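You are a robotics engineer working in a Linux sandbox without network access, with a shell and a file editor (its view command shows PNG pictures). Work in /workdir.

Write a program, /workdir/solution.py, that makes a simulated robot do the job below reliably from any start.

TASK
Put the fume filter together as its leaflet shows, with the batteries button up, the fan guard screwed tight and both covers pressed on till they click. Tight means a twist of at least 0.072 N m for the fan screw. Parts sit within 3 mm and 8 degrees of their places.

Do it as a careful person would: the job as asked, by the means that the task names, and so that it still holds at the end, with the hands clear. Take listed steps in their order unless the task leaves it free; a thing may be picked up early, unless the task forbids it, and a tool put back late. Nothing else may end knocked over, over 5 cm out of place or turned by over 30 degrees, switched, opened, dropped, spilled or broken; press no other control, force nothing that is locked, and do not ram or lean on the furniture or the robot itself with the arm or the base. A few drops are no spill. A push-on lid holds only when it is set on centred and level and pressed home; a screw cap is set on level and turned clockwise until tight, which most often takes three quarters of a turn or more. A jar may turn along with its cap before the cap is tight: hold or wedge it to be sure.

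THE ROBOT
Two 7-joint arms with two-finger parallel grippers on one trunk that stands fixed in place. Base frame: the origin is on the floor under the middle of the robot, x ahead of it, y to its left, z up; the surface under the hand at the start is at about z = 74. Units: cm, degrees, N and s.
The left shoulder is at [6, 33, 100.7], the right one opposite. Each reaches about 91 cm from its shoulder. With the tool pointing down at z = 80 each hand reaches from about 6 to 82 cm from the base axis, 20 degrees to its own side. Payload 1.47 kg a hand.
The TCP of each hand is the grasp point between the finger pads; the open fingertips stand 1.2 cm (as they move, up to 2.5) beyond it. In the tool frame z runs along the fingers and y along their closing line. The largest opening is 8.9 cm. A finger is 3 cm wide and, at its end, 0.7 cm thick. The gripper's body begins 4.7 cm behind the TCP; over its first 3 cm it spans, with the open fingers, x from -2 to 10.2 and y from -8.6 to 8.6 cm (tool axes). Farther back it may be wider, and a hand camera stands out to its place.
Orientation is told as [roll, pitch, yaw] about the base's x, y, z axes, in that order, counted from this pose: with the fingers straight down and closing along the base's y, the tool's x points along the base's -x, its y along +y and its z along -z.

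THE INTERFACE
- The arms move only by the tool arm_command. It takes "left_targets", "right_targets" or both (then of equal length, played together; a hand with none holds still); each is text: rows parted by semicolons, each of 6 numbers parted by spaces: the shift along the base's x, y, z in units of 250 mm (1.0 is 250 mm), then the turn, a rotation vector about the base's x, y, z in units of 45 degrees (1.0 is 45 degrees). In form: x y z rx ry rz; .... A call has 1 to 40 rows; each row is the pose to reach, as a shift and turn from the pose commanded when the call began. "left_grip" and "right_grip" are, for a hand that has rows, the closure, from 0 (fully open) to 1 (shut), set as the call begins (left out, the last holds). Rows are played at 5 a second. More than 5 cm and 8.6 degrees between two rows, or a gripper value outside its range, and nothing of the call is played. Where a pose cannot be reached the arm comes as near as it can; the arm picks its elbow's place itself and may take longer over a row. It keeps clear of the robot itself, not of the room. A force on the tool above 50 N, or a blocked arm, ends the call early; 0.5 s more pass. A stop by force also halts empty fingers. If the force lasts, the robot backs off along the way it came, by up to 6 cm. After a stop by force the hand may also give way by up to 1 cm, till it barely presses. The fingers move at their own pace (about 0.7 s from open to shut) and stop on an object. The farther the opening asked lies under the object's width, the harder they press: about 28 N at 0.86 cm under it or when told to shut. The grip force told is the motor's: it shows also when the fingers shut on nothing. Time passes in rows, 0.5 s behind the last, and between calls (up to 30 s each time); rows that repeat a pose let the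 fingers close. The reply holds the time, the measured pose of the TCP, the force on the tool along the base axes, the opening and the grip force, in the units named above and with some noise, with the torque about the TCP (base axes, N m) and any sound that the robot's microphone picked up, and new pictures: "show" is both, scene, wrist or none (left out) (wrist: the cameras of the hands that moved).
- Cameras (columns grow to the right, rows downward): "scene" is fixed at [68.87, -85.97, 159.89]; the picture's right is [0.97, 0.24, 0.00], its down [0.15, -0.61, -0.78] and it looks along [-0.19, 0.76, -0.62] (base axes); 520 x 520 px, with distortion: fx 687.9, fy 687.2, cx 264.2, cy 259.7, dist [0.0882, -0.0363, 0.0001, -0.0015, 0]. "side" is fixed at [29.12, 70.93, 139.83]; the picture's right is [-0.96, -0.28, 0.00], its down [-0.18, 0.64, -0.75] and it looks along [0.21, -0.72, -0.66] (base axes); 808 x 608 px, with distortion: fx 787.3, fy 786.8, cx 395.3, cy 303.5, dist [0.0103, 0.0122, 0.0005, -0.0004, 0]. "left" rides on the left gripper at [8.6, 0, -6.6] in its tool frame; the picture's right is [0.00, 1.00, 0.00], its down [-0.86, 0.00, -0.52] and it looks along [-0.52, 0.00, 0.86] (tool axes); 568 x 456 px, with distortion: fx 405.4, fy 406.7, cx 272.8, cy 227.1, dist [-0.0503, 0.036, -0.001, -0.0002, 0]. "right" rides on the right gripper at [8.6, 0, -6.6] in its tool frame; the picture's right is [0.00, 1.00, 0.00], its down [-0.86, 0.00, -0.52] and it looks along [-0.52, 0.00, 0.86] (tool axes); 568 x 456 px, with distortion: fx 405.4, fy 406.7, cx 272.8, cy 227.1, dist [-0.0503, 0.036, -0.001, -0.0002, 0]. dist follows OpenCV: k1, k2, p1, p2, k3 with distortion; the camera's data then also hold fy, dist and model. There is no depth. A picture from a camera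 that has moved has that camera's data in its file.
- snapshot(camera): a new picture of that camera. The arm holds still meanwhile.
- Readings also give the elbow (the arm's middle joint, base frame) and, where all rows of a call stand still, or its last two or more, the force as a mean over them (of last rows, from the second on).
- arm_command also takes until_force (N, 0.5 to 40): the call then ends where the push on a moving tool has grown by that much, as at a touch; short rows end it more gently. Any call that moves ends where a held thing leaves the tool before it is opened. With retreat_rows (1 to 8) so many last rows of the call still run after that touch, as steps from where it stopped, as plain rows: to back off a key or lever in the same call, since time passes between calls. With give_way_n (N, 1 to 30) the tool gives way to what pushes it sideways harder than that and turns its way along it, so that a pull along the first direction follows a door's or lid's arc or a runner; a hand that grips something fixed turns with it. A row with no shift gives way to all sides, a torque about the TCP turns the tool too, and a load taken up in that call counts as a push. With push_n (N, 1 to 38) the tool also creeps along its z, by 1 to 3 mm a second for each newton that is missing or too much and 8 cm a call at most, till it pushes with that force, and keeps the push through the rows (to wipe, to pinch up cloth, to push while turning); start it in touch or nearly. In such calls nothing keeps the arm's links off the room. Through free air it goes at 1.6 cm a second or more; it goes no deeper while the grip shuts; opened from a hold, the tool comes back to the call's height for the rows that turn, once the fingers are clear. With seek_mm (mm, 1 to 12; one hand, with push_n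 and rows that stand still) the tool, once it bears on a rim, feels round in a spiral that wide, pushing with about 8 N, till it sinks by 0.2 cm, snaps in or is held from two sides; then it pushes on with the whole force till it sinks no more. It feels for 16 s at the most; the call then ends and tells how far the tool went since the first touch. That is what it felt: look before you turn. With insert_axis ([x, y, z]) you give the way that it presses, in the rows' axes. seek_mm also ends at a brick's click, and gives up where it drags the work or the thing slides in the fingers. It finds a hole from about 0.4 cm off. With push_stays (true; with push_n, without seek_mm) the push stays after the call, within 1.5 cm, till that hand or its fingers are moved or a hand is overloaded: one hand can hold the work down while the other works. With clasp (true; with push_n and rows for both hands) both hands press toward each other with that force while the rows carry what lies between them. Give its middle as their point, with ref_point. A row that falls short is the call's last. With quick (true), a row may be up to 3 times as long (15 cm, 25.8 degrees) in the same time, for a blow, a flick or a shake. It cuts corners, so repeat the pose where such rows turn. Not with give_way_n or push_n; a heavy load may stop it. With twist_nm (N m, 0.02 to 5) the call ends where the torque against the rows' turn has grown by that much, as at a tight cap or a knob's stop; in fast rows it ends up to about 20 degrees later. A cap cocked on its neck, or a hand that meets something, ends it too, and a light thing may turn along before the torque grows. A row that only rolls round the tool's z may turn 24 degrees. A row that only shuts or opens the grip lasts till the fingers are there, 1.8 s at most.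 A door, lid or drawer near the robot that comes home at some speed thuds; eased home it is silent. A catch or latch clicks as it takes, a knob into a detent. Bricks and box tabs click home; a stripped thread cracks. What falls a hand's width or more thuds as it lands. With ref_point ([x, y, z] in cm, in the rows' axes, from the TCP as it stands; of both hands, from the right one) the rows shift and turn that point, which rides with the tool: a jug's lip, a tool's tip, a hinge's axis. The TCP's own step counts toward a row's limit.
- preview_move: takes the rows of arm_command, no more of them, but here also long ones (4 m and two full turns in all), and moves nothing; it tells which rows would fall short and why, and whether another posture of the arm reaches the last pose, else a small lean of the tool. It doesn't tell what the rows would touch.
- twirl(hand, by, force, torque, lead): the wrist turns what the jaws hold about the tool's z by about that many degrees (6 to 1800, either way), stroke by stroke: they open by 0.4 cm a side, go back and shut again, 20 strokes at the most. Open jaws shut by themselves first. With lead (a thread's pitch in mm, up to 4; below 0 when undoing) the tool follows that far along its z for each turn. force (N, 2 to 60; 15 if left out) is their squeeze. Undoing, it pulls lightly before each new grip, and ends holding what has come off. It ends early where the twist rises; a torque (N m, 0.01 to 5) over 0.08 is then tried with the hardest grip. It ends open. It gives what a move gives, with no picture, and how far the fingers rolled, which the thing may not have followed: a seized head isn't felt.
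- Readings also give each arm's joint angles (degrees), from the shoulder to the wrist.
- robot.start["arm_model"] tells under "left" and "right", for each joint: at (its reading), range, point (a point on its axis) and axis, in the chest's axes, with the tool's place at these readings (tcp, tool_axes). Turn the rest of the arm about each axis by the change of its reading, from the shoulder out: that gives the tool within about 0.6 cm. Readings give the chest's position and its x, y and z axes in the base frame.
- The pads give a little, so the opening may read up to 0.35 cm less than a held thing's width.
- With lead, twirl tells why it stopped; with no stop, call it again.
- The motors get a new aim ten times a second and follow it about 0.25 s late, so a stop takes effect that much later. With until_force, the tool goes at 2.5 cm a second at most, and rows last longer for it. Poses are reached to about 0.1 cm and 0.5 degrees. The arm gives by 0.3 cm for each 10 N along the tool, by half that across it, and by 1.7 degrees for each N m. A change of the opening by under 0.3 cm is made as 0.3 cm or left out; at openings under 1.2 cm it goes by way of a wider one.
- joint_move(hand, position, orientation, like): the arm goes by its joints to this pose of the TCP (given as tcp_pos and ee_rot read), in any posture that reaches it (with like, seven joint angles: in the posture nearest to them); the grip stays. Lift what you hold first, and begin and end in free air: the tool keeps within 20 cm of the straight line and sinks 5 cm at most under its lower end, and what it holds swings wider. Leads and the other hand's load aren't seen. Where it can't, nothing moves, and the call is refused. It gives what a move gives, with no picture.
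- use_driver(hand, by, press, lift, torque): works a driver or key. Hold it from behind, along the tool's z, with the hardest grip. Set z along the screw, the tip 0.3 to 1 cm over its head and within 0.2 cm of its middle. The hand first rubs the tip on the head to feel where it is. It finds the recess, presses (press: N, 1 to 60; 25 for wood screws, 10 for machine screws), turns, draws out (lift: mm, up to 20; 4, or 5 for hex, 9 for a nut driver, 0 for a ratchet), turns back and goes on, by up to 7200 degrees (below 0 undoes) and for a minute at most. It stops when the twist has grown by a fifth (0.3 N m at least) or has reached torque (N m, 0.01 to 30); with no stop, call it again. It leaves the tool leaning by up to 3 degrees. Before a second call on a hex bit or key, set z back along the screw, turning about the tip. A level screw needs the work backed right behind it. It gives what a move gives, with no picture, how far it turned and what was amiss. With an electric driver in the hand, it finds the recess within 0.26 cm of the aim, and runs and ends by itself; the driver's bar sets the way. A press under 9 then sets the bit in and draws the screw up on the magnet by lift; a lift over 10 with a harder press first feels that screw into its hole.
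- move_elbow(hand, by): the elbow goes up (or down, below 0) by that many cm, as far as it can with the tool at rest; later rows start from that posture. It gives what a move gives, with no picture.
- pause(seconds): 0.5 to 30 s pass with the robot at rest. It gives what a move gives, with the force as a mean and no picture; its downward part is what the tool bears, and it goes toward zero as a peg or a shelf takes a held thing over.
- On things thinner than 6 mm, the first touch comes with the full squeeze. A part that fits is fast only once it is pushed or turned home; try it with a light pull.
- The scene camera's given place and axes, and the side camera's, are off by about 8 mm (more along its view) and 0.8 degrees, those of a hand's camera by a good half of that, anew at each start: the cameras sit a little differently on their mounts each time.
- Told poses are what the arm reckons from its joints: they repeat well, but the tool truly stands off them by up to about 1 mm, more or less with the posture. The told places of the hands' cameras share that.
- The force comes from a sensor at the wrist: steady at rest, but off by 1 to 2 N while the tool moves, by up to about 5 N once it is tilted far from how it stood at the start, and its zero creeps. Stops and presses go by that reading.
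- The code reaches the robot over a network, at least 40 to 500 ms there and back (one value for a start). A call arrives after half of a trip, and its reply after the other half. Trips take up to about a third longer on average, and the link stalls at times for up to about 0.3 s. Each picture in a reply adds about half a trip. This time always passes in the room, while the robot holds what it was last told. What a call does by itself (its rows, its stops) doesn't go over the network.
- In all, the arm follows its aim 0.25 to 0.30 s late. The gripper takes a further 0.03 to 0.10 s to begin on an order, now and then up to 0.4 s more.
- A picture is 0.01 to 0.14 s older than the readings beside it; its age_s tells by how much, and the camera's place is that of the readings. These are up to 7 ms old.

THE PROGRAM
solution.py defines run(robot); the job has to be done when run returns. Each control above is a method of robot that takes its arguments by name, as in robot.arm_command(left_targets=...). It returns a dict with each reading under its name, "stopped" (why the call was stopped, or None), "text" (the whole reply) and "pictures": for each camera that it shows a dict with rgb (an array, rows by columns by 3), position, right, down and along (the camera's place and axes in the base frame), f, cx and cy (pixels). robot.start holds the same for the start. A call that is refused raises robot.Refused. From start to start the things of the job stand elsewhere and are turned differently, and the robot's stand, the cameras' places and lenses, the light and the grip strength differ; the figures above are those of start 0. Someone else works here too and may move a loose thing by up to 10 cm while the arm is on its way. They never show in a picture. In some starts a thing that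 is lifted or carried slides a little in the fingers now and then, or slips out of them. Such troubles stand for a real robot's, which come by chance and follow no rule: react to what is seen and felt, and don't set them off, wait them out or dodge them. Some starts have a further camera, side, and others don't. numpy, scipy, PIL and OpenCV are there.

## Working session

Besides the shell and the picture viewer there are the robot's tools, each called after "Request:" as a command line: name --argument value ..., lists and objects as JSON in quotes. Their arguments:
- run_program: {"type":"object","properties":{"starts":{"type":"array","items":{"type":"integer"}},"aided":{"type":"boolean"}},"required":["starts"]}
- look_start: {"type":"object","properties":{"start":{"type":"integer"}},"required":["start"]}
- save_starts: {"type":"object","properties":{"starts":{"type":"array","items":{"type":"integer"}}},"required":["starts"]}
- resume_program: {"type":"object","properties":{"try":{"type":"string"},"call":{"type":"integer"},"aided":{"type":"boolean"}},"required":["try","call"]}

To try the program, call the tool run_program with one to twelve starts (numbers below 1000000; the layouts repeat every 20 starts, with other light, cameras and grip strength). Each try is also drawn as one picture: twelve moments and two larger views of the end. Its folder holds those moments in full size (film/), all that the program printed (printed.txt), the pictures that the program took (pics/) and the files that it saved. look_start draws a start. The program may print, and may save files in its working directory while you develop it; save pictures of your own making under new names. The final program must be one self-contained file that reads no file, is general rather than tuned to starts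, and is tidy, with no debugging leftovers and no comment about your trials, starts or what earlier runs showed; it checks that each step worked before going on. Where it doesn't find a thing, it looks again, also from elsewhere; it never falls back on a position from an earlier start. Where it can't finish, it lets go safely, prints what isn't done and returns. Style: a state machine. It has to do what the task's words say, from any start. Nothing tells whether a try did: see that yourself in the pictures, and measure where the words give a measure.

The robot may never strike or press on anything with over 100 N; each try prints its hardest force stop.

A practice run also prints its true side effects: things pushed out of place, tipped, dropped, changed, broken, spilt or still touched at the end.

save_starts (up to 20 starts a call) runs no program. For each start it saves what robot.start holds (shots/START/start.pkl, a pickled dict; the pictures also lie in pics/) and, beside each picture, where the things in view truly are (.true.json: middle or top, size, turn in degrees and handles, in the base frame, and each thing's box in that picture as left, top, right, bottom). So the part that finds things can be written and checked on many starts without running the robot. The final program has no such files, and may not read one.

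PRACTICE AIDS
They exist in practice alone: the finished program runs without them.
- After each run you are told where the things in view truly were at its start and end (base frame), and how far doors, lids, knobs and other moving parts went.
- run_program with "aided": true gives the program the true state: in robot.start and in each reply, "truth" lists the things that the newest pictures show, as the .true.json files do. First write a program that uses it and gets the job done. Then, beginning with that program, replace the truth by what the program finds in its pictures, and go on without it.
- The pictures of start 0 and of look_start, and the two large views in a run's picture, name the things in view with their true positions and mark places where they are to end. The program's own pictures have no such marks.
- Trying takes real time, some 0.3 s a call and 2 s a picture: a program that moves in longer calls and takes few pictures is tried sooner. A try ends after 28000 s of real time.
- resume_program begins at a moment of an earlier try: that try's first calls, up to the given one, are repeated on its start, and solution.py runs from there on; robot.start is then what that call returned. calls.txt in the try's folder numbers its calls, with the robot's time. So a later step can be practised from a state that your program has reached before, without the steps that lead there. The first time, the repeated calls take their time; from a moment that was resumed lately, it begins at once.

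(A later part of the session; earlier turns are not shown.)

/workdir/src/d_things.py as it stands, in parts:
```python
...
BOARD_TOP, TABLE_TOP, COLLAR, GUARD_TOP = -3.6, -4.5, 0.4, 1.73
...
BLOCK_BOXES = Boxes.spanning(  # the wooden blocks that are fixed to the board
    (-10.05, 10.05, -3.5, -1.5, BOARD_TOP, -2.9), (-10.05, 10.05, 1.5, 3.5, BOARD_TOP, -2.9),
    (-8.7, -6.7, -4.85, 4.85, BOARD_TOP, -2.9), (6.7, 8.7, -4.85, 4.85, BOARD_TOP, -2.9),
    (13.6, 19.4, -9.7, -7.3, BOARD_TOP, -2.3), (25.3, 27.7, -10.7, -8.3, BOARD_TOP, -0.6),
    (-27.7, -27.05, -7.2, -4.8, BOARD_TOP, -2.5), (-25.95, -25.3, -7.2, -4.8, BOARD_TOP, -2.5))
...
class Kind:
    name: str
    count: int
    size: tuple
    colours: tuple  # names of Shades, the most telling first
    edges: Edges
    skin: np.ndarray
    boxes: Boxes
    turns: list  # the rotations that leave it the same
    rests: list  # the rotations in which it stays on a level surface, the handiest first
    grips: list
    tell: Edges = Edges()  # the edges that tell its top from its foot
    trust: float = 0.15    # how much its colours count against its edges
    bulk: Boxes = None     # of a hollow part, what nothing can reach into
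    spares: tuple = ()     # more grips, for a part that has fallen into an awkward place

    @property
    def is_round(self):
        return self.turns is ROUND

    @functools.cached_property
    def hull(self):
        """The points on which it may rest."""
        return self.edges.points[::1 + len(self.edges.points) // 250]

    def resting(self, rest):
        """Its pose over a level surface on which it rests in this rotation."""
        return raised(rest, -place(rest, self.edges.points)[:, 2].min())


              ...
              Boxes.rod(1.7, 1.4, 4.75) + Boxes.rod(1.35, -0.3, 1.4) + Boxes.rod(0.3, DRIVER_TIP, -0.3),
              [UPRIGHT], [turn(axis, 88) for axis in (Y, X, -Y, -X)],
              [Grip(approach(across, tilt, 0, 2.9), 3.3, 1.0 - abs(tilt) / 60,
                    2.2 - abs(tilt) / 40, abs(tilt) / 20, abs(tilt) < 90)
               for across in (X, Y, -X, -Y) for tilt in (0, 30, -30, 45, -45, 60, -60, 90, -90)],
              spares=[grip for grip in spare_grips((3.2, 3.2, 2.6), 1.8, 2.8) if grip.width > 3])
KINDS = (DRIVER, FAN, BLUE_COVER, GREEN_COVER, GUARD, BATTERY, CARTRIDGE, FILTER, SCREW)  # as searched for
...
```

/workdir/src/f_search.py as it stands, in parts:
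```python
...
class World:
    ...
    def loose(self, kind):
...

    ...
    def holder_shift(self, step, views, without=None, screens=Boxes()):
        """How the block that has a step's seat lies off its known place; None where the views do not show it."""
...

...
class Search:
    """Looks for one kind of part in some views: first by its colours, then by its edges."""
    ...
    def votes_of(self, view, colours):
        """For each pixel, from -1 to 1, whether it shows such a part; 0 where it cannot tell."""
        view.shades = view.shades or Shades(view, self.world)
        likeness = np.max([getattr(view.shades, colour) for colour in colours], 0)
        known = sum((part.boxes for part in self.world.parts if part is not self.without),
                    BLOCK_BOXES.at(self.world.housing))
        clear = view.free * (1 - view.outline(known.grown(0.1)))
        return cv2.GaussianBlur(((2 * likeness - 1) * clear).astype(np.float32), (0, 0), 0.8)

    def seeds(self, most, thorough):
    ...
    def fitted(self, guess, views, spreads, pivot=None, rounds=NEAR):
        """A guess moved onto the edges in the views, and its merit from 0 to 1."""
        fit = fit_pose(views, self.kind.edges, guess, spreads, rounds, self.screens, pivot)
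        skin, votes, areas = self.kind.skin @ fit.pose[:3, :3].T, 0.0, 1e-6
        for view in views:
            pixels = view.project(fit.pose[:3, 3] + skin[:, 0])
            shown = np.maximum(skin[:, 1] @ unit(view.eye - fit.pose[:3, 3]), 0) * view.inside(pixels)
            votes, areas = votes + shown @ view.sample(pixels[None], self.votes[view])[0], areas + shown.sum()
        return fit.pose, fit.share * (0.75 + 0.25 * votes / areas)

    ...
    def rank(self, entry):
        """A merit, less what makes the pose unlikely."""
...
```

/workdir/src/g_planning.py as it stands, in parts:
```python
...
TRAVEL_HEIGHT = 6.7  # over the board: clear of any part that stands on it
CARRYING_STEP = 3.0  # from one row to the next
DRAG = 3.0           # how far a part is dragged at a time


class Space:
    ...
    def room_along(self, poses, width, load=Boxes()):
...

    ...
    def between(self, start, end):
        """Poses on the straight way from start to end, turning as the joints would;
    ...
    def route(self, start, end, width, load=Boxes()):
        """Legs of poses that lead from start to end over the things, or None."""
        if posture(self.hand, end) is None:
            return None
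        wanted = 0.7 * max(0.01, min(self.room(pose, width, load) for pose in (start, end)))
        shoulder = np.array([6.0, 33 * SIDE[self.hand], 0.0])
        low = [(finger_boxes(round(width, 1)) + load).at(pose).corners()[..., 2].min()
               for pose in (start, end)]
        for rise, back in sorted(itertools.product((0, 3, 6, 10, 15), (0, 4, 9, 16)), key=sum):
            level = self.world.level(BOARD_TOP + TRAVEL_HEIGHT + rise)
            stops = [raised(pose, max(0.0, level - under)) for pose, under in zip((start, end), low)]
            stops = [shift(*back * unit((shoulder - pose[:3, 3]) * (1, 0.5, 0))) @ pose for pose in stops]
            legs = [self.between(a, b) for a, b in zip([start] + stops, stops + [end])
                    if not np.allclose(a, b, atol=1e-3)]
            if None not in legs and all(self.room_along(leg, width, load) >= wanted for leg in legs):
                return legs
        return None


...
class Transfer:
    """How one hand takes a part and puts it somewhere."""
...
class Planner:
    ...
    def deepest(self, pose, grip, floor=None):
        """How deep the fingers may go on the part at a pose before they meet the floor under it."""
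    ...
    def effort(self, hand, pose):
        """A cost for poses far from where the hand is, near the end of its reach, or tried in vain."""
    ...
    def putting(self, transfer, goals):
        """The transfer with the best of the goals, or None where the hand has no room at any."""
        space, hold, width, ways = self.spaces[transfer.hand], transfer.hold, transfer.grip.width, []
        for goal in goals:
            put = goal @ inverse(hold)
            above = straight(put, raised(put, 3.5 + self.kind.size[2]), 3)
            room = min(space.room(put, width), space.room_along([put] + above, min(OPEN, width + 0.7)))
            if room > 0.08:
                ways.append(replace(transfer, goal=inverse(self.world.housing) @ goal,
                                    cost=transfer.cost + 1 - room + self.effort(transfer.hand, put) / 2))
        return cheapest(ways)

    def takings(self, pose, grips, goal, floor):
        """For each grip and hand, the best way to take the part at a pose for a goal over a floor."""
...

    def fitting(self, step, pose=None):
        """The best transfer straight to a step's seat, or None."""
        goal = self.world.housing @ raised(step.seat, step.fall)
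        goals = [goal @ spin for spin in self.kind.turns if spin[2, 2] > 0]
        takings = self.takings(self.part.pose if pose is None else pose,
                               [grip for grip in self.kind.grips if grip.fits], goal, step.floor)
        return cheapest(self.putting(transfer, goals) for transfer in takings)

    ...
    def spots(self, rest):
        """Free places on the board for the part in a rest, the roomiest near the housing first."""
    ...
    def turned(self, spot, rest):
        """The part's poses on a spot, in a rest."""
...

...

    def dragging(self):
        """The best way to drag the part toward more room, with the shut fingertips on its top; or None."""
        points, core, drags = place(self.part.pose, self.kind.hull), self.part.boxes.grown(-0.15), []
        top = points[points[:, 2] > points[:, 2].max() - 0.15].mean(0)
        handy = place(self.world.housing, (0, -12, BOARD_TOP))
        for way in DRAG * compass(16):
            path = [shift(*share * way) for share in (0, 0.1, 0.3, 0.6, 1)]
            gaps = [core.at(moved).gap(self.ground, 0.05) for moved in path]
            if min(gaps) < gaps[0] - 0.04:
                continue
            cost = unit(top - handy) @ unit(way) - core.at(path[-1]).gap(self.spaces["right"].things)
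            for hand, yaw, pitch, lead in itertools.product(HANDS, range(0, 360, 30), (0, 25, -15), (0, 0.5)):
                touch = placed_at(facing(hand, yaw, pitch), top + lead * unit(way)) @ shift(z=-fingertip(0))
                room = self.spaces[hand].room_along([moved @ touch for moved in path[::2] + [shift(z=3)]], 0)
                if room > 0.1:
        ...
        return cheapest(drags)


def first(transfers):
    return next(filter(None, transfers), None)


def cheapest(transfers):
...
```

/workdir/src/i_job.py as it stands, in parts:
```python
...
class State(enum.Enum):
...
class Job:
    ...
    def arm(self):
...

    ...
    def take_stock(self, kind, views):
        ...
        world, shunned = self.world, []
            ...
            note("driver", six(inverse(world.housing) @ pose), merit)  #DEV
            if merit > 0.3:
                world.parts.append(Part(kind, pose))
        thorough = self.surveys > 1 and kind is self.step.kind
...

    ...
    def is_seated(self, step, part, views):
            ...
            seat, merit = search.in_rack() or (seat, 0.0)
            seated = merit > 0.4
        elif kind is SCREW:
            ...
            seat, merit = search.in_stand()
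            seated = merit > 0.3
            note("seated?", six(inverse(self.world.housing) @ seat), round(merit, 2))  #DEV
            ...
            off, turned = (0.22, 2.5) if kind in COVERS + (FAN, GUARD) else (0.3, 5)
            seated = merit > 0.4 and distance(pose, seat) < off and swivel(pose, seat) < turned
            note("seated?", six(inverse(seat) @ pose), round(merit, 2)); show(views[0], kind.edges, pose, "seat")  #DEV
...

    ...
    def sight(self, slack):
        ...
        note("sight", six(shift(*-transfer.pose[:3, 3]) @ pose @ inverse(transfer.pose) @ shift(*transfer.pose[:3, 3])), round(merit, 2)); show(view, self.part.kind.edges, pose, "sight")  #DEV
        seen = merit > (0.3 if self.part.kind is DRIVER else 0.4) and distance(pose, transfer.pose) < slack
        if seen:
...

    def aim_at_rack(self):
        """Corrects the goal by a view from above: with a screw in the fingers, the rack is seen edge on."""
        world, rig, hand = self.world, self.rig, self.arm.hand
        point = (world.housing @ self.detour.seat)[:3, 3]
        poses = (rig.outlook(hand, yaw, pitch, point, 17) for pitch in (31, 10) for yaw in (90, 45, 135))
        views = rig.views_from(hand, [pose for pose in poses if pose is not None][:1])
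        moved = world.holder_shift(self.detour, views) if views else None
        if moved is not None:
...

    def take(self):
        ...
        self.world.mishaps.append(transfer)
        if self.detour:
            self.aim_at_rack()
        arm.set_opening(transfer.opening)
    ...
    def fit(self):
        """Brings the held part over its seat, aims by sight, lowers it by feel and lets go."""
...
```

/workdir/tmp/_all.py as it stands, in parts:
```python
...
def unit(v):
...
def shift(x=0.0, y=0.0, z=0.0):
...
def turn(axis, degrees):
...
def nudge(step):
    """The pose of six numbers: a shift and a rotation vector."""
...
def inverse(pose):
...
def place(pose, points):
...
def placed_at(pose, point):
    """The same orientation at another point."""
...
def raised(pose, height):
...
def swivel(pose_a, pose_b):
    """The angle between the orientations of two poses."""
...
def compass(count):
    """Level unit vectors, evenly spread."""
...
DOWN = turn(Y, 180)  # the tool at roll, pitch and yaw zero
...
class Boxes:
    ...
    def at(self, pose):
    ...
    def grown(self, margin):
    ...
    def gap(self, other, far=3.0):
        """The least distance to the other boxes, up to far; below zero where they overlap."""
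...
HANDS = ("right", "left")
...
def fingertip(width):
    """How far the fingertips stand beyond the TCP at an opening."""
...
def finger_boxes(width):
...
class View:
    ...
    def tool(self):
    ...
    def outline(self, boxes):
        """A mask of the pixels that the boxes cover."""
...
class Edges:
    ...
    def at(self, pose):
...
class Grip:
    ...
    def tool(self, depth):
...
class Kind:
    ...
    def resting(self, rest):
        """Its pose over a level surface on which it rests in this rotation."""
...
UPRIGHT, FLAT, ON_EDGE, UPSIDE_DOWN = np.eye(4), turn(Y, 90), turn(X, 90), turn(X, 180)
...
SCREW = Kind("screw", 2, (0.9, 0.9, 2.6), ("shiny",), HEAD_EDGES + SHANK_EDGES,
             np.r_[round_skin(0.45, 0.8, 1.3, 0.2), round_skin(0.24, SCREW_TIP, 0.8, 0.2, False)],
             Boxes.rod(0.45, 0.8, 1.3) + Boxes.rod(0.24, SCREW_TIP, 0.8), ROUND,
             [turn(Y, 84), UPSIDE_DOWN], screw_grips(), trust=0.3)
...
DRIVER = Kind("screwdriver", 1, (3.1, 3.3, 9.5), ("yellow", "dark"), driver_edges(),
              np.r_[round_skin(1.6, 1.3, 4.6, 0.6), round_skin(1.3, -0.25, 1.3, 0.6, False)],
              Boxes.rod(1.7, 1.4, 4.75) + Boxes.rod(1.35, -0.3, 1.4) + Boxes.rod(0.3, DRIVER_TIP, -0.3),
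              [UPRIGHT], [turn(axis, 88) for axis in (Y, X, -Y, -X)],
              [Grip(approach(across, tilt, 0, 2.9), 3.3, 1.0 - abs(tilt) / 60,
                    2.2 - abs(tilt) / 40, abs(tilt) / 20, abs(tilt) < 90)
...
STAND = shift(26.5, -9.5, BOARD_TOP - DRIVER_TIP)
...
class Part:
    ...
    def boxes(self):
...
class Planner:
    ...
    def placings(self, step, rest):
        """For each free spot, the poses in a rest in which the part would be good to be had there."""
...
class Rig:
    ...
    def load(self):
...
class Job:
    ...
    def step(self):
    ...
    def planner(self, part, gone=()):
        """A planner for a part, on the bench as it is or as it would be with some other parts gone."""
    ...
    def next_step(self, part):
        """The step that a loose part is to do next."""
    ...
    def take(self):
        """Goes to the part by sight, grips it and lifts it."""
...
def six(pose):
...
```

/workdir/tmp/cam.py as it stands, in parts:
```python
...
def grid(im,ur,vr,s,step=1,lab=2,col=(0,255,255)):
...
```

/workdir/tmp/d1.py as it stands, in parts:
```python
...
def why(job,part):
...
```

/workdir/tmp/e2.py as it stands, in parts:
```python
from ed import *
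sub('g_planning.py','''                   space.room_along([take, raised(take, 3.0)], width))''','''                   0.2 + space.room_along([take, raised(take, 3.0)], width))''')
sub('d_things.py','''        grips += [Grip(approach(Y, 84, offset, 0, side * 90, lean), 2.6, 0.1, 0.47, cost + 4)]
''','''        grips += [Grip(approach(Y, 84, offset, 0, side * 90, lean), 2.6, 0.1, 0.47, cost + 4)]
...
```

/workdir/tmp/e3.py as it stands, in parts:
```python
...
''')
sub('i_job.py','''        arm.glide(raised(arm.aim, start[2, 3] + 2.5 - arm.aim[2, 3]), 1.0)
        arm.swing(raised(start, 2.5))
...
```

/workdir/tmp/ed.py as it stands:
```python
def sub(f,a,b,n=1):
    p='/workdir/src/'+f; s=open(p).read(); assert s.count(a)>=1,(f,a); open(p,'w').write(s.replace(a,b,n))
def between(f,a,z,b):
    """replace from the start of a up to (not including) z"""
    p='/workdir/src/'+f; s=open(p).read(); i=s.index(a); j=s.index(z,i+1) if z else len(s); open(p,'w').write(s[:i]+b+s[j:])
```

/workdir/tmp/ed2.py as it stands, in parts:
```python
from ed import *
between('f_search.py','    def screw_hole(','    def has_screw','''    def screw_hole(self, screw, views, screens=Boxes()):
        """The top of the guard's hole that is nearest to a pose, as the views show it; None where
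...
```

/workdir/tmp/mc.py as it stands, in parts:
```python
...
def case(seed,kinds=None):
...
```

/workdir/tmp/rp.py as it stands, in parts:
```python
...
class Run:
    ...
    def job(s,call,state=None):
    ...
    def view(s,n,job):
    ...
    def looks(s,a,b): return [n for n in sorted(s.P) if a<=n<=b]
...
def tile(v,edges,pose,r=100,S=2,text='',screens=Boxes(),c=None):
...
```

```bash
cd /workdir/tmp; cat > d6.py <<'E'
from rp import *
R=Run('055_start21'); job=R.job(1235,'LOCATE'); w=job.world; part=job.part
L=R.looks(1235,1264); print(L)
V=[R.view(n,job) for n in L[-4:]]
pose=w.housing@nudge(np.array([5.36,-0.61,3.09,29.4,-76.84,10.32]))
ov.grid([tile(v,DRIVER.edges,pose,150,1.0) for v in V])
E
OMP_NUM_THREADS=1 python3 d6.py;  ./lg 055_start21 1264 1500 n | grep -E "found|inspect|TRUE|==" | cut -c1-110 | head -24
```

```text
[1238, 1240, 1242, 1245, 1247, 1250, 1253, 1255, 1257, 1259, 1261, 1264]
inspect screwdriver (([ 5.36 -0.61 3.09 29.4 -76.84 10.32]) (0.38))
TRUE False screwdriver off 0.5 tilt 22 mine 81 [ 5.4 -0.7 3.4]
== SURVEY @1264 screwdriver setbacks=1 cpu=1222 wall=5040
found screwdriver [ 8.77 -26.72 -3.03 7. 88.38 -7.01] 0.22
inspect screwdriver (([ 0.9 -27.51 -2.5 70.05 68.04 70.38]) (0.09))
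TRUE False screwdriver off 27.1 tilt 22 mine 89 [ 5.3 -0.6 3.4]
found screwdriver [ -39.16 6.73 -3.35 0.97 -127.28 -125.43] 0.21
inspect screwdriver (([ -40.7 19.33 -2.87 -114.69 21.55 117.06]) (0.16))
TRUE False screwdriver not in view
found screwdriver [ 17.85 -26.58 -3.08 116.13 12.27 -124.76] 0.18
inspect screwdriver (([ 14.63 -25.33 -2.87 68.95 -68.92 68.74]) (0.14))
TRUE False screwdriver off 29.6 tilt 22 mine 86 [ 5.3 -0.6 3.4]
found carbon cartridge [-27.65 -20.34 -0.99 -22.06 17.69 88.61] 0.35
inspect carbon cartridge (([-38.76 -10.33 -2.04 -1.27 49.37 1.23]) (0.27))
TRUE False carbon cartridge off 32.5 tilt 0 mine 25 [-2.4 0.1 -0.6]
found carbon cartridge [-37.83 -14.35 -2.71 -0.57 45.33 0.56] 0.28
inspect carbon cartridge (([-28.41 -20.13 -1.06 -15.31 15.78 89.08]) (0.27))
TRUE False carbon cartridge off 38.3 tilt 0 mine 45 [-2.4 0.1 -0.6]
found carbon cartridge [-38.17 7.2 -2.16 -4.16 22.03 -1.24] 0.21
inspect carbon cartridge (([-30.29 23.2 -1.97 -0.07 0.12 150.63]) (0.13))
TRUE False carbon cartridge off 36.5 tilt 0 mine 22 [-2.4 0.1 -0.6]
TROUBLE the part is not found
== RECOVER @1363 screwdriver setbacks=2 cpu=1464 wall=5514
== PLAN @1364 screwdriver setbacks=2 cpu=1464 wall=5516
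```

View /workdir/tmp/m.png

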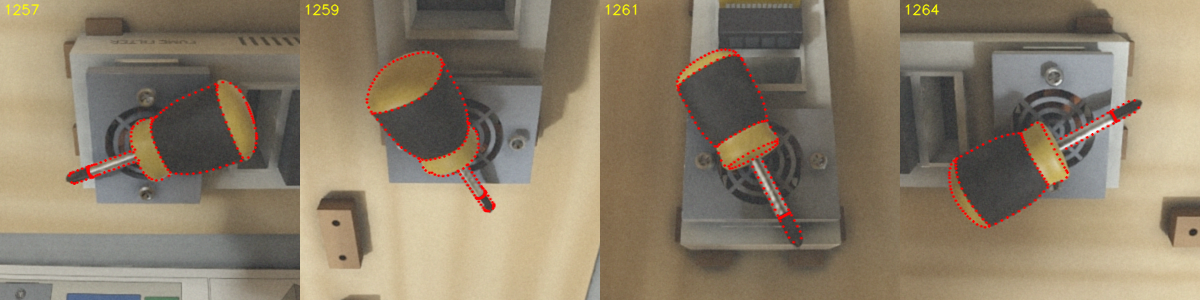

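```bash
cd /workdir/tmp; cat > d5.py <<'E'
from d1 import *
job=Run('055_start25').job(857,'PLAN')
for part in job.world.loose(SCREW):
    print((inverse(job.world.housing)@part.pose)[:3].round(2), part.pose[:3,3]); why(job,part)
print([(p.kind.name,place(inverse(job.world.housing),p.pose[:3,3]).round(1)) for p in job.world.parts if not p.fitted])
R=Run('055_start21'); job=R.job(1235,'LOCATE'); w=job.world; part=job.part
V=[R.view(n,job) for n in R.looks(1235,1264)[-4:]]
pose=w.housing@nudge(np.array([5.36,-0.61,3.09,29.4,-76.84,10.32]))
S=Search(w,DRIVER,V,part); e=S.fitted(pose,V,(0.4, 0.4, 0.15, 5, 5, 8)); print(e[1],S.rank(e),DRIVER.boxes.at(e[0]).grown(-.2).gap(S.screens))
E
OMP_NUM_THREADS=1 timeout 300 python3 d5.py; grep -h -A1 "^inspect screwdriver" ../runs/055_start2[2-6]/log.txt | grep -v "^--" | cut -c1-110
```

```text
[[-0.11 -0.03 -0.99  1.68]
 [ 0.   -1.    0.03 -4.89]
 [-0.99  0.    0.11 -3.24]] [56.677  0.76  75.253]
(52, 'right', 2.6, 84, np.float64(0.26), 0.03, 0.04, 5.3)
(52, 'left', 2.6, 84, np.float64(0.26), 0.03, 0.04, 5.3)
(58, 'right', 2.6, 84, np.float64(0.26), 0.03, 0.04, 5.3)
(58, 'left', 2.6, 84, np.float64(0.26), 0.03, 0.04, 5.3)
(106, 'right', 2.6, 85, np.float64(-0.04), 0.1, 0.14, 6.5)
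(106, 'left', 2.6, 85, np.float64(-0.04), 0.1, 0.14, 6.5)
(100, 'right', 2.6, 85, np.float64(-0.04), 0.1, 0.14, 6.5)
(100, 'left', 2.6, 85, np.float64(-0.04), 0.1, 0.14, 6.5)
(76, 'right', 2.6, 84, np.float64(0.12), 0.01, 0.03, 5.9)
(76, 'left', 2.6, 84, np.float64(0.12), 0.01, 0.03, 5.9)
[('screwdriver', array([26.5, -9.6,  1.1])), ('blue cover', array([-17.8, -20.7,  -2.4])), ('green cover', array([-25.2,   5.4,  -2.4])), ('screw', array([ 1.7, -4.9, -3.2]))]
0.45172259895782546 0.38172259895782545 0.059767727326038855
inspect screwdriver (array([ 12.4 ,   2.76,  -2.21, -66.99,  67.08,  85.63]), np.float64(0.53))
  #836 t=1476.9 r joint_mov n=1 {} p=[63.14, -9.74, 85.94] r=[0.0, -0.1, 0.0] f=[0.0, 0.1, 0.5] w=8.87 j=[21, 
inspect screwdriver (array([ 12.42,   2.77,  -2.24, -66.54,  67.91,  86.65]), np.float64(0.42))
TRUE True screwdriver off 0.5 tilt 166 mine 84 [12.4  3.  -2.7]
inspect screwdriver (array([  0.16, -15.39,  -2.28, -62.76,  66.76,  74.46]), np.float64(0.46))
TRUE True screwdriver off 0.4 tilt 166 mine 83 [  0.2 -15.2  -2.7]
inspect screwdriver (array([  26.39,   -5.37,   -2.24,  -98.26,  -34.57, -111.88]), np.float64(0.49))
  #778 t=1444.2 r joint_mov n=1 {} p=[56.18, -22.81, 85.9] r=[0.0, 0.0, -89.9] f=[-1.4, 1.1, 0.6] w=8.88 j=[8,
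inspect screwdriver (array([  26.49,   -5.36,   -2.32,  -96.42,  -47.41, -122.79]), np.float64(0.52))
TRUE True screwdriver off 0.4 tilt 22 mine 81 [26.4 -5.2 -2. ]
inspect screwdriver (array([ 18.09, -16.91,  -2.2 , -61.59,  68.21,  64.19]), np.float64(0.43))
  #864 t=1621.9 r joint_mov n=1 {} p=[43.17, -15.55, 85.96] r=[0.1, 0.0, 0.1] f=[-1.3, 1.0, 0.7] w=8.88 j=[20,
inspect screwdriver (array([ 18.18, -16.86,  -2.3 , -66.08,  54.82,  56.16]), np.float64(0.48))
TRUE True screwdriver off 0.3 tilt 154 mine 82 [ 18.2 -16.7  -2.6]
```

```bash
cd /workdir/tmp; cat > e_4.py <<'E'
from ed import *
between('g_planning.py','    def dragging(self','def first(','''    def touch(self, attitude):
        """The tool's pose, in an attitude, with the shut fingertips on the part's top."""
        points = place(self.part.pose, self.kind.hull)
        top = points[points[:, 2] > points[:, 2].max() - 0.15].mean(0)
        pose = placed_at(attitude, top) @ shift(z=-fingertip(0))
        while finger_boxes(0).at(pose).gap(self.part.boxes) < -0.05:
            pose = raised(pose, 0.1)
        return pose

    def dragging(self):
        """The best way to drag the part toward more room, by the shut fingertips on its top; or None."""
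        core, drags = self.part.boxes.grown(-0.15), []
        outward = unit(self.part.pose[:3, 3] - place(self.world.housing, (0, -12, BOARD_TOP)))
        for way in compass(16):
            path = [shift(*share * way * (1.5 if self.kind.is_round else 3.0)) for share in (0, 0.1, 0.3, 0.6, 1)]
            gaps = [core.at(moved).gap(self.ground, 0.05) for moved in path]
            if min(gaps) < gaps[0] - 0.04:
                continue
            cost = outward @ way - 2 * core.at(path[-1]).gap(self.spaces["right"].things)
            for yaw, lean in itertools.product(range(0, 360, 15), (0, 15, 30)):
                touch = self.touch(turn(np.cross(Z, way), lean) @ turn(Z, yaw) @ DOWN)
                for hand in HANDS if finger_boxes(0).at(touch).gap(self.ground) > 0.1 else ():
                    room = self.spaces[hand].room_along([moved @ touch for moved in path[::2] + [shift(z=3)]], 0)
                    if room > 0.1:
                        drags.append(Transfer(hand, self.part, None, self.part.pose, touch, 0.0,
                                              cost + lean / 30 + self.effort(hand, touch) - room,
                                              inverse(self.world.housing) @ path[-1] @ self.part.pose))
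        return cheapest(drags)


''')
sub('g_planning.py','DRAG = 3.0           # how far a part is dragged at a time\n','')
sub('g_planning.py','''        goals = [goal @ spin for spin in self.kind.turns if spin[2, 2] > 0]
''','''        spins = [turn(Z, yaw) for yaw in (0, 15, -15)] if self.kind is DRIVER else self.kind.turns
        goals = [goal @ spin for spin in spins if spin[2, 2] > 0]
''')
# low start of a carry
sub('g_planning.py','''        for rise, back in sorted(itertools.product((0, 3, 6, 10, 15), (0, 4, 9, 16)), key=sum):
            level = self.world.level(BOARD_TOP + TRAVEL_HEIGHT + rise)
            stops = [raised(pose, max(0.0, level - under)) for pose, under in zip((start, end), low)]
            stops = [shift(*back * unit((shoulder - pose[:3, 3]) * (1, 0.5, 0))) @ pose for pose in stops]
''','''        ways = sorted(itertools.product((0, 3, 6, 10, 15), (0, 4, 9, 16), [0]), key=sum)
        for rise, back, ramp_share in [(0, 0, 0.6), (0, 0, 0.3)] * len(load.middles[:1]) + ways:
            level = self.world.level(BOARD_TOP + TRAVEL_HEIGHT + rise)
            stops = [raised(pose, max(0.0, level - under)) for pose, under in zip((start, end), low)]
            stops = [shift(*back * unit((shoulder - pose[:3, 3]) * (1, 0.5, 0))) @ pose for pose in stops]
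            stops[0] = shift(*ramp_share * (end - start)[:2, 3]) @ stops[0]
''')
sub('f_search.py','''        known = sum((part.boxes for part in self.world.parts if part is not self.without),
                    BLOCK_BOXES.at(self.world.housing))
        clear = view.free * (1 - view.outline(known.grown(0.1)))
        return cv2.GaussianBlur(((2 * likeness - 1) * clear).astype(np.float32), (0, 0), 0.8)
''','''        others = [part for part in self.world.parts if part is not self.without]
        clear = self.apart_from(others, view)
        if colours[0] in ("green", "yellow"):  # these also tell where the part lies on another one
            alike = [part for part in others if colours[0] in part.kind.colours]
            clear = np.maximum(clear, getattr(view.shades, colours[0]) * self.apart_from(alike, view))
        return cv2.GaussianBlur(((2 * likeness - 1) * clear).astype(np.float32), (0, 0), 0.8)

    def apart_from(self, parts, view):
        """1 for the pixels that show neither these parts nor the blocks nor the fingers, else 0."""
        boxes = sum((part.boxes for part in parts), BLOCK_BOXES.at(self.world.housing))
        return view.free * (1 - view.outline(boxes.grown(0.1)))
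''')
sub('f_search.py','return fit.pose, fit.share * (0.75 + 0.25 * votes / areas)','return fit.pose, fit.share / self.kind.sharpness * (0.75 + 0.25 * votes / areas)')
sub('d_things.py','''    bulk: Boxes = None ''','''    sharpness: float = 1.0  # how well its edges show, against those of a block
    bulk: Boxes = None ''')
sub('d_things.py','''              spares=[grip for''','''              sharpness=0.72, spares=[grip for''')
sub('i_job.py','''            if merit > 0.3:
                world.parts.append''','''            if merit > 0.4:
                world.parts.append''')
sub('i_job.py','merit > (0.3 if self.part.kind is DRIVER else 0.4) and','merit > 0.4 and')
sub('i_job.py','seated = merit > 0.3','seated = merit > 0.4')
E
python3 e_4.py; grep -n "tell: Edges" -A5 ../src/d_things.py;  (OMP_NUM_THREADS=1 timeout 550 python3 mc.py list 2055,2153,2197,2259,2301,80,114,1094 > mc0.txt 2>&1 &  OMP_NUM_THREADS=1 timeout 550 python3 mc.py list 1028,2310,103,2347,2349 > mc1.txt 2>&1; wait); cat mc0.txt mc1.txt | cut -c1-170
```

```text
80:    tell: Edges = Edges()  # the edges that tell its top from its foot
81-    trust: float = 0.15    # how much its colours count against its edges
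82-    sharpness: float = 1.0  # how well its edges show, against those of a block
83-    bulk: Boxes = None     # of a hollow part, what nothing can reach into
84-    spares: tuple = ()     # more grips, for a part that has fallen into an awkward place
85-
FAIL 0 2055 screw [ 9.8 -0.1 -3.2] up [ 0.82 -0.57  0.1 ] off 0 
ok   6 2153 screw [16.3 -6.6 -3.2] up [0.19 0.98 0.1 ] off 0 scr:DRANone scr:SET84 scr:FIT28 scr:FIT0
FAIL 1 2197 screw [ 15.2 -10.1  -3.2] up [-0.64  0.76  0.1 ] off 0 
FAIL 1 2259 screw [ 8.9 -2.7  0.4] up [0.55 0.83 0.1 ] off 0 
ok   27 2301 screw [13.3 -7.6 -2.3] up [ 0.55  0.29 -0.78] off 38 scr:DRANone scr:SET84 scr:FIT28 scr:FIT0
FAIL 1 80 screw [ 27.3 -12.7  -3.2] up [ 0.64 -0.76  0.1 ] off 0 
ok   5 114 screw [ 2.4 -4.9 -3.2] up [-0.87 -0.48  0.1 ] off 0 scr:DRANone scr:SET93 scr:FIT28 scr:FIT0
ok   26 1094 screw [18.5 -7.  -2.4] up [-0.68 -0.02 -0.73] off 43 scr:DRANone scr:SET108 scr:FIT28 scr:FIT0
screw 4 / 8 t 8.2 len 2.0
FAIL 83 1028 screwdriver [17.4 -1.5 -2.2] up [0.   0.99 0.11] off 5 scr:DRANone scr:DRANone scr:DRANone scr:DRANone scr:DRANone scr:DRANone scr:DRANone
FAIL 1 103 carbon cartridge [-4.1 -7.4 -1. ] up [-0.81 -0.5   0.31] off 36 
ok   7 2347 carbon cartridge [-9.6  4.9 -0. ] up [-0.34  0.21 -0.92] off 24 car:DRANone car:SET60 car:FIT0
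ok   6 2349 yellow filter [-4.4  8.4 -3.1] up [1. 0. 0.] off 0 yel:DRANone yel:SET90 yel:SET35 yel:FIT0
screwdriver 1 / 2 t 41.9 len 4.5
carbon cartridge 1 / 2 t 4.1 len 1.5
yellow filter 0 / 1 t 5.8 len 4.0
```

```bash
cd /workdir/tmp; cat > e_5.py <<'E'
from ed import *
between('g_planning.py','    def touch(self','def first(','''    def touches(self):
        """Poses of the tool with the shut fingertips on the part's top, and how awkward each is."""
        points, boxes = place(self.part.pose, self.kind.hull), self.part.boxes
        top = points[points[:, 2] > points[:, 2].max() - 0.15].mean(0)
        leans = [UPRIGHT] + [turn(axis, lean) for lean in (14, 28) for axis in compass(8)]
        for lean, yaw, offset in itertools.product(leans, range(0, 360, 30), (0 * X, X, -X, 0.4 * Y, -0.4 * Y)):
            pose = placed_at(lean @ turn(Z, yaw) @ DOWN, top) @ shift(*offset - fingertip(0) * Z)
            while finger_boxes(0).at(pose).gap(boxes) < -0.05:
                pose = raised(pose, 0.1)
            if finger_boxes(0).at(pose).gap(self.ground) > 0.1:
                yield pose, swivel(lean, UPRIGHT) / 30 + 0.5 * offset.any()

    def dragging(self):
        """The best way to drag the part toward more room, by the shut fingertips on its top; or None."""
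        core, paths, drags = self.part.boxes.grown(-0.15), [], []
        outward = unit(self.part.pose[:3, 3] - place(self.world.housing, (0, -12, BOARD_TOP)))
        for way in compass(16):
            path = [shift(*share * way * (1.5 if self.kind.is_round else 3.0)) for share in (0, 0.1, 0.3, 0.6, 1)]
            gaps = [core.at(moved).gap(self.ground, 0.05) for moved in path]
            if min(gaps) > gaps[0] - 0.04:
                paths.append((outward @ way - 2 * core.at(path[-1]).gap(self.spaces["right"].things), path))
        for (touch, awkward), hand in itertools.product(self.touches(), HANDS):
            space = self.spaces[hand]
            room = space.room_along([touch, raised(touch, 3)], 0)
            for cost, path in sorted(paths, key=lambda entry: entry[0]) if room > 0.1 else ():
                if space.room_along([moved @ touch for moved in path[2:]], 0) > 0.1:
                    cost += awkward + self.effort(hand, touch) - room
                    drags.append(Transfer(hand, self.part, None, self.part.pose, touch, 0.0, cost,
                                          inverse(self.world.housing) @ path[-1] @ self.part.pose))
                    break
        return cheapest(drags)


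''')
E
python3 e_5.py; cat > d7.py <<'E'
from mc import *
job,part,st=case(1028); w=job.world; print(st,w.housing[:3,3],[(p.kind.name,place(inverse(w.housing),p.pose[:3,3]).round(1)) for p in w.parts if not p.fitted])
pl=job.planner(part); step=job.next_step(part); goal=w.housing@STAND
for g in DRIVER.grips:
    if 20<g.tilt<80:
        d=pl.deepest(goal,g,w.level(step.floor)); put=goal@g.tool(min(d,g.most))
        print(round(g.tilt),put[:3,2].round(1),'cam up' if put[2,0]>0 else 'cam dn',round(d-g.least,1),[round(pl.spaces[h].room(put,3.3),1) for h in HANDS])
job,part,st=case(103); w=job.world; print(st,w.housing[:3,3],[(p.kind.name,place(inverse(w.housing),p.pose[:3,3]).round(1)) for p in w.parts if not p.fitted])
E
(OMP_NUM_THREADS=1 timeout 550 python3 mc.py list 2055,2197,2259,80,103 > mc0.txt 2>&1 &  OMP_NUM_THREADS=1 timeout 550 python3 d7.py > mc1.txt 2>&1; wait); cat mc0.txt mc1.txt | cut -c1-370
```

```text
ok   5 2055 screw [ 9.8 -0.1 -3.2] up [ 0.82 -0.57  0.1 ] off 0 scr:DRANone scr:SET84 scr:FIT28 scr:FIT0
ok   5 2197 screw [ 15.2 -10.1  -3.2] up [-0.64  0.76  0.1 ] off 0 scr:DRANone scr:SET84 scr:FIT28 scr:FIT0
ok   4 2259 screw [ 8.9 -2.7  0.4] up [0.55 0.83 0.1 ] off 0 scr:DRANone scr:SET84 scr:FIT28 scr:FIT0
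ok   5 80 screw [ 27.3 -12.7  -3.2] up [ 0.64 -0.76  0.1 ] off 0 scr:DRANone scr:SET84 scr:FIT28 scr:FIT0
FAIL 2 103 carbon cartridge [-4.1 -7.4 -1. ] up [-0.81 -0.5   0.31] off 36 
screw 0 / 4 t 4.8 len 4.0
carbon cartridge 1 / 1 t 2.0 len 0.0
11 [66.5  7.5 78.5] [('green cover', array([-25.8, -15.1,  -2.4])), ('blue cover', array([ 2.1, -9.6, -2.4])), ('screwdriver', array([17.4, -1.5, -2.2]))]
30 [-0.5 -0.  -0.9] cam dn 1.0 [1.0, -inf]
30 [ 0.5  0.  -0.9] cam up 1.0 [-inf, 1.0]
45 [-0.7 -0.  -0.7] cam dn 0.8 [-inf, -inf]
45 [ 0.7  0.  -0.7] cam up 0.8 [-inf, 1.0]
60 [-0.9 -0.  -0.5] cam dn 0.7 [-inf, -inf]
60 [ 0.9  0.  -0.5] cam up 0.7 [1.0, 1.0]
30 [ 0.  -0.5 -0.9] cam dn 1.0 [1.0, 1.0]
30 [-0.   0.5 -0.9] cam up 1.0 [1.0, -inf]
45 [ 0.  -0.7 -0.7] cam dn 0.8 [1.0, 1.0]
45 [-0.   0.7 -0.7] cam up 0.8 [1.0, -inf]
60 [ 0.  -0.9 -0.5] cam dn 0.7 [1.0, 1.0]
60 [-0.   0.9 -0.5] cam up 0.7 [1.0, -inf]
30 [ 0.5  0.  -0.9] cam dn 1.0 [-inf, 1.0]
30 [-0.5 -0.  -0.9] cam up 1.0 [-inf, -inf]
45 [ 0.7  0.  -0.7] cam dn 0.8 [-inf, 1.0]
45 [-0.7 -0.  -0.7] cam up 0.8 [-inf, -inf]
60 [ 0.9  0.  -0.5] cam dn 0.7 [1.0, 1.0]
60 [-0.9 -0.  -0.5] cam up 0.7 [-inf, -inf]
30 [-0.   0.5 -0.9] cam dn 1.0 [1.0, -inf]
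30 [ 0.  -0.5 -0.9] cam up 1.0 [1.0, 1.0]
45 [-0.   0.7 -0.7] cam dn 0.8 [1.0, -inf]
45 [ 0.  -0.7 -0.7] cam up 0.8 [1.0, 1.0]
60 [-0.   0.9 -0.5] cam dn 0.7 [-0.7, -inf]
60 [ 0.  -0.9 -0.5] cam up 0.7 [1.0, 1.0]
11 [66.5  7.5 78.5] [('carbon cartridge', array([-4.1, -7.4, -1. ])), ('fan', array([19.6,  2.8, -2.9])), ('fan guard', array([31.9,  7.4, -3.2])), ('screw', array([-18.1, -13.1,  -3.2])), ('screw', array([14.7,  1.8, -3.2])), ('green cover', array([-25.8, -15.1,  -2.4])), ('blue cover', array([ 2.1, -9.6, -2.4])), ('screwdriver', array([26.5, -9.5,  1.2]))]
```

```bash
cd /workdir/tmp; python3 - <<'E'
from ed import *
sub('g_planning.py','raised(put, 3.5 + self.kind.size[2]), 3)','raised(put, min(3.5 + self.kind.size[2], 8.0)), 3)')
E
cat > d7.py <<'E'
from mc import *
job,part,st=case(1028); w=job.world
pl=job.planner(part); step=job.next_step(part); goal=w.housing@STAND
spot=pl.spots(DRIVER.rests[0])[0]; print(place(inverse(w.housing),spot[:3,3]))
for pose in pl.turned(spot,DRIVER.rests[0]):
    ts=list(pl.takings(pose,[g for g in DRIVER.grips if g.fits],goal,step.floor))
    print([(t.hand[0],round(t.grip.tilt),'up' if t.take[2,0]>0 else 'dn',bool(pl.putting(t,[goal]))) for t in ts])
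E
(OMP_NUM_THREADS=1 timeout 550 python3 mc.py list 1028,2310 > mc0.txt 2>&1 &  OMP_NUM_THREADS=1 timeout 550 python3 d7.py > mc1.txt 2>&1; wait); cat mc0.txt mc1.txt | cut -c1-370
```

```text
FAIL 97 1028 screwdriver [17.4 -1.5 -2.2] up [0.   0.99 0.11] off 5 scr:DRANone scr:DRANone scr:DRANone scr:DRANone scr:DRANone scr:DRANone scr:DRANone
screwdriver 1 / 2 t 49.0 len 4.5
Traceback (most recent call last):
  File "/workdir/tmp/d7.py", line 1, in <module>
    from mc import *
  File "/workdir/tmp/mc.py", line 2, in <module>
    from rp import *
  File "/workdir/tmp/rp.py", line 3, in <module>
    from lib import *
  File "/workdir/tmp/lib.py", line 7, in <module>
    np.set_printoptions(precision=3,suppress=True,linewidth=200)
    ^^
NameError: name 'np' is not defined
```

```bash
cd /workdir/tmp; OMP_NUM_THREADS=1 timeout 550 python3 d7.py | cut -c1-250
```

```text
[-12.  -15.   -3.6]
[('r', 45, 'up', True), ('l', 45, 'up', True), ('r', 45, 'dn', True), ('l', 45, 'dn', True), ('r', 60, 'up', True), ('l', 60, 'up', True), ('r', 60, 'dn', True), ('l', 60, 'dn', True)]
[('r', 45, 'up', True), ('l', 45, 'up', True), ('r', 60, 'up', True), ('l', 60, 'up', True), ('r', 60, 'dn', True), ('l', 60, 'dn', True)]
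[]
[('l', 60, 'dn', True)]
[('l', 45, 'up', True), ('l', 45, 'dn', True), ('l', 60, 'up', True), ('l', 60, 'dn', True)]
[('l', 45, 'up', True), ('l', 60, 'up', True), ('l', 60, 'dn', True)]
[('l', 45, 'up', True), ('l', 60, 'up', True), ('l', 60, 'dn', True)]
[('l', 45, 'up', True), ('l', 45, 'dn', True), ('l', 60, 'up', True), ('l', 60, 'dn', True)]
[('r', 45, 'up', True), ('r', 45, 'dn', True), ('r', 60, 'up', True), ('r', 60, 'dn', True)]
[('r', 45, 'up', True), ('l', 45, 'up', True), ('r', 45, 'dn', True), ('l', 45, 'dn', True), ('r', 60, 'up', True), ('r', 60, 'dn', True)]
[('l', 45, 'up', True), ('l', 45, 'dn', True), ('r', 60, 'up', True), ('l', 60, 'up', True), ('r', 60, 'dn', True), ('l', 60, 'dn', True)]
[('l', 45, 'up', True), ('l', 45, 'dn', True), ('l', 60, 'up', True), ('l', 60, 'dn', True)]
```

```bash
cd /workdir/tmp; cat > d7.py <<'E'
from mc import *
job,part,st=case(1028); w=job.world
pl=job.planner(part); step=job.next_step(part); board=raised(w.housing,BOARD_TOP)
print(six(inverse(w.housing)@part.pose))
for rest in DRIVER.rests:
    ts=list(pl.takings(part.pose,DRIVER.grips,board@DRIVER.resting(rest),BOARD_TOP))
    P=list(itertools.islice(pl.placings(step,rest),2))
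    print([(t.hand[0],round(t.grip.tilt)) for t in ts],[len(p) for p in P],[[bool(pl.putting(t,g)) for t in ts] for g in P])
print(step.kind.name, [ (s.kind.name,bool(s.part),s.tight) for s in job.steps])
E
OMP_NUM_THREADS=1 timeout 550 python3 d7.py | cut -c1-350
```

```text
[ 17.39  -1.49  -2.25  70.03 -54.63 -61.11]
[] [11, 5] [[], []]
[('r', 60), ('l', 60), ('r', 90), ('r', 90)] [] []
[] [4, 7] [[], []]
[] [10, 7] [[], []]
screwdriver [('battery', True, np.False_), ('battery', True, np.False_), ('yellow filter', True, np.False_), ('carbon cartridge', True, np.False_), ('carbon cartridge', True, np.False_), ('fan', True, np.False_), ('fan guard', True, np.False_), ('screw', True, np.False_), ('screw', True, np.False_), ('screwdriver', False, False), ('blue cover', Fal
```

```bash
cd /workdir/tmp; python3 - <<'E'
from ed import *
sub('g_planning.py','''        spins = [turn(Z, yaw) for yaw in (0, 15, -15)] if self.kind is DRIVER else self.kind.turns
        goals = [goal @ spin for spin in spins if spin[2, 2] > 0]
''','''        goals = [goal @ spin for spin in self.kind.turns if spin[2, 2] > 0]
''')
sub('d_things.py','[UPRIGHT], [turn(axis, 88) for axis in (Y, X, -Y, -X)],','HALF_TURN, [turn(Y, 85), turn(X, 85)],')
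sub('d_things.py','for across in (X, Y, -X, -Y) for tilt','for across in (X, Y) for tilt')
E
(OMP_NUM_THREADS=1 timeout 500 python3 mc.py 5000 60 screwdriver > mc0.txt 2>&1 &  sleep 3; OMP_NUM_THREADS=1 timeout 550 python3 mc.py list 1028,2310 > mc1.txt 2>&1; wait); cat mc0.txt mc1.txt | grep -v "^ok.*s scr:FIT..$" | cut -c1-170;  ./lg 055_start26 790 900 n | grep -v -E "^hole|^housing|^guard" | cut -c1-140 | head -40
```

```text
ok   6 5010 screwdriver [29.3 -7.1 -2.2] up [-0.1  -0.99  0.1 ] off 6 scr:DRANone scr:FIT45
ok   14 5028 screwdriver [17.2 -6.6 -1.7] up [ 0.78 -0.62 -0.05] off 39 scr:DRANone scr:DRANone scr:SET90 scr:FIT45
ok   7 5034 screwdriver [22.9 -9.4 -2.2] up [-0.73  0.67  0.12] off 42 scr:DRANone scr:FIT60
ok   8 5037 screwdriver [ 21.3 -10.6  -1.9] up [0.86 0.51 0.02] off 31 scr:DRANone scr:SET90 scr:FIT45
ok   14 5049 screwdriver [10.3 -5.6 -2.2] up [0.65 0.75 0.13] off 41 scr:DRANone scr:DRANone scr:FIT60
ok   7 5059 screwdriver [10.9  0.6 -2.1] up [0.54 0.83 0.11] off 33 scr:DRANone scr:SET90 scr:FIT45
screwdriver 0 / 60 t 1.8 len 1.8
screwdriver 0 / 2 t 0.4 len 1.5
sight [ 0.25 -0.17 0.25 1.31 -0.7 0.56] 0.71
sight [ 0.03 -0.04 -0.07 1.34 -0.89 -0.57] 0.52
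at take [-0.05 0.09 -0.08 0.04 -0.18 -0.06]
== FIT @795 screwdriver setbacks=1 cpu=284 wall=2719
hold screwdriver [-2.33 -0.03 4.29] [0.08 7.59 0.41] [ 0.13 -0.03 0.7 ] 0.72 122
aimed [ 0.02 0.05 3.21 -0.2 -0.02 0.29]
lowered [ 0.04 -0.04 2.94 -0.2 -0.02 0.29]
peck [ 0.01 0.06 3.23 0. -0.2 0.05]
lowered [ 0.01 0.01 2.94 -0.4 -0.21 0.05]
peck [ 0.02 -0.05 3.2 0.1 -0.07 0.01]
lowered [ 0.01 -0.22 1.26 -0.3 -0.08 0.01]
peck [-0.17 -0.02 3.18 -0.2 -0.08 0.01]
lowered [-0.17 -0.1 1.11 -0.31 0.29 -0.02]
peck [ 0.2 -0.04 3.28 -0.2 -0.2 -0.05]
lowered [ 0.19 -0.14 0.58 -0.3 -0.2 -0.05]
lowered [ 0.16 -0.18 0.48 -0.4 -0.2 -0.05]
== CHECK @840 screwdriver setbacks=1 cpu=286 wall=2890
seated? [26.45 -9.58 1.15 2.07 -0.37 73.58] 0.23
TROUBLE the part is not seen in its seat
== RECOVER @841 screwdriver setbacks=2 cpu=287 wall=2892
== LOCATE @842 screwdriver setbacks=2 cpu=287 wall=2894
seated? [26.37 -9.88 1.15 1.37 -4.31 93.27] 0.13
inspect screwdriver (([ 18.09 -16.91 -2.2 -61.59 68.21 64.19]) (0.43))
inspect screwdriver (([ 18.18 -16.86 -2.3 -66.08 54.82 56.16]) (0.48))
TRUE True screwdriver off 0.3 tilt 154 mine 82 [ 18.2 -16.7 -2.6]
== PLAN @873 screwdriver setbacks=2 cpu=373 wall=3056
plan screwdriver right FIT tilt 60 w 3.3 5.1 cost 4.66 [ 18.18 -16.86 -2.3 -66.08 54.82 56.16] [26.5 -9.5 1.15 0. 0. 0. ]
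== TAKE @873 screwdriver setbacks=2 cpu=373 wall=3056
sight [0.24 0.01 0.15 1.87 0.36 1.06] 0.65
sight [0.11 0. 0.02 1.97 0.34 0.28] 0.37
at take [-0.05 0.02 -0.04 -0.19 0.26 -0.01]
== FIT @881 screwdriver setbacks=2 cpu=373 wall=3101
hold screwdriver [-2.5 -0.05 3.6 ] [ 0.09 -0.36 0.72] [-0.02 -0.05 0.03] 0.59 198
aimed [-0.04 0.06 3.28 0.12 0.17 -0.17]
lowered [ 0.06 0.06 3. 0.03 -0.08 -0.03]
peck [ 0.01 -0.14 3.19 0.02 0.02 0.4 ]
lowered [ 0.05 -0.09 2.86 -0.07 -0.32 -0.09]
```

```bash
cd /workdir/tmp; python3 - <<'E'
from ed import *
sub('i_job.py','''    def aim_at_rack(self):
        """Corrects the goal by a view from above: with a screw in the fingers, the rack is seen edge on."""
        world, rig, hand = self.world, self.rig, self.arm.hand
        point = (world.housing @ self.detour.seat)[:3, 3]''','''    def aim_at_holder(self):
        """Corrects the goal by a view from above: the tilted hand will see the rack or the stand edge on."""
        world, rig, hand = self.world, self.rig, self.arm.hand
        point = (world.housing @ self.step.seat)[:3, 3]''')
sub('i_job.py','moved = world.holder_shift(self.detour, views) if views else None','moved = world.holder_shift(self.step, views) if views else None')
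sub('i_job.py','''        if self.detour:
            self.aim_at_rack()''','''        if self.then is State.FIT and self.step.holder and transfer.grip.tilt > 1:
            self.aim_at_holder()''')
E
f(){ ./lg $1 $2 $3 n | grep -v -E "^hole|^housing|^guard|^in rack|^==" | cut -c1-140 | grep -B$4 -m1 -E "missed|not where"; echo; }; f 055_start24 236 400 6; f 055_start25 278 400 6; f 055_start23 709 900 7; grep -n -B1 -E "missed|not where" ../runs/055_start2[345]/log.txt | grep -o "#[0-9]*" ; grep -B3 -E "not where" ../runs/055_start24/log.txt | grep -o "#[0-9]*"
```

```text
hold yellow filter [ 0.51 -0. 2.57] [0.16 0.41 0.03] [-0.1 -0. 0.02] 0.75 208
lowered [-0.02 0.01 0.04 -0.18 -0.25 -0.15]
inspect yellow filter (([ 14.89 -17.98 -1.02 -0.06 -0.05 -90.1 ]) (0.73))
TRUE True yellow filter off 0.1 tilt 180 mine 0 [ 14.8 -18. -0.9]
plan yellow filter left FIT tilt 0 w 4.6 6.4 cost 1.75 [ 14.89 -17.98 -1.02 -0.06 -0.05 -90.1 ] [-4.4 0. -0.6 0. 0. 0. ]
sight [-0.1 -0.06 0. -0. -0. -1.48] 0.36
TROUBLE the part is not where it was

inspect yellow filter (([-23. -9.79 -3.1 82.62 59.52 -82.7 ]) (0.61))
TRUE True yellow filter off 0.0 tilt 90 mine 90 [-23. -9.8 -3.1]
plan yellow filter left SET_DOWN tilt 90 w 5.2 7.0 cost 5.99 [-23. -9.79 -3.1 82.62 59.52 -82.7 ] [ 9. -18. -3.11 110.4 29.58 -110.4 ]
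sight [-0.02 -0.03 0. 0. -0. -0.01] 0.62
sight [-0.04 -0.07 0. 0. -0. -1.3 ] 0.1
at take [ 0.16 -0.03 -0.46 -0.33 0.05 -0.02]
TROUBLE the fingers missed the part

inspect screw (([ 0.31 -11.91 -3.24 -120.48 0.3 133.65]) (0.9))
TRUE True screw off 0.0 tilt 84 mine 84 [ 0.3 -11.9 -3.3]
plan screw left FIT rack tilt 28 w 0.9 2.7 cost 1.14 [ 0.31 -11.91 -3.24 -120.48 0.3 133.65] [14.8 -8.5 -1.75 -0. 0. 90. ]
holder [-0.06 -0.08 -0. 0. 0. -0.13] 0.96 94
sight [0. 0.17 0. 0. 0. 0. ] 0.67
sight [-0.28 0.48 -0. -0. 0. -2.25] -0.4
at take [0.02 0.06 0.03 0.14 0.47 0.11]
TROUBLE the fingers missed the part

#809
#316
#275
#276
```

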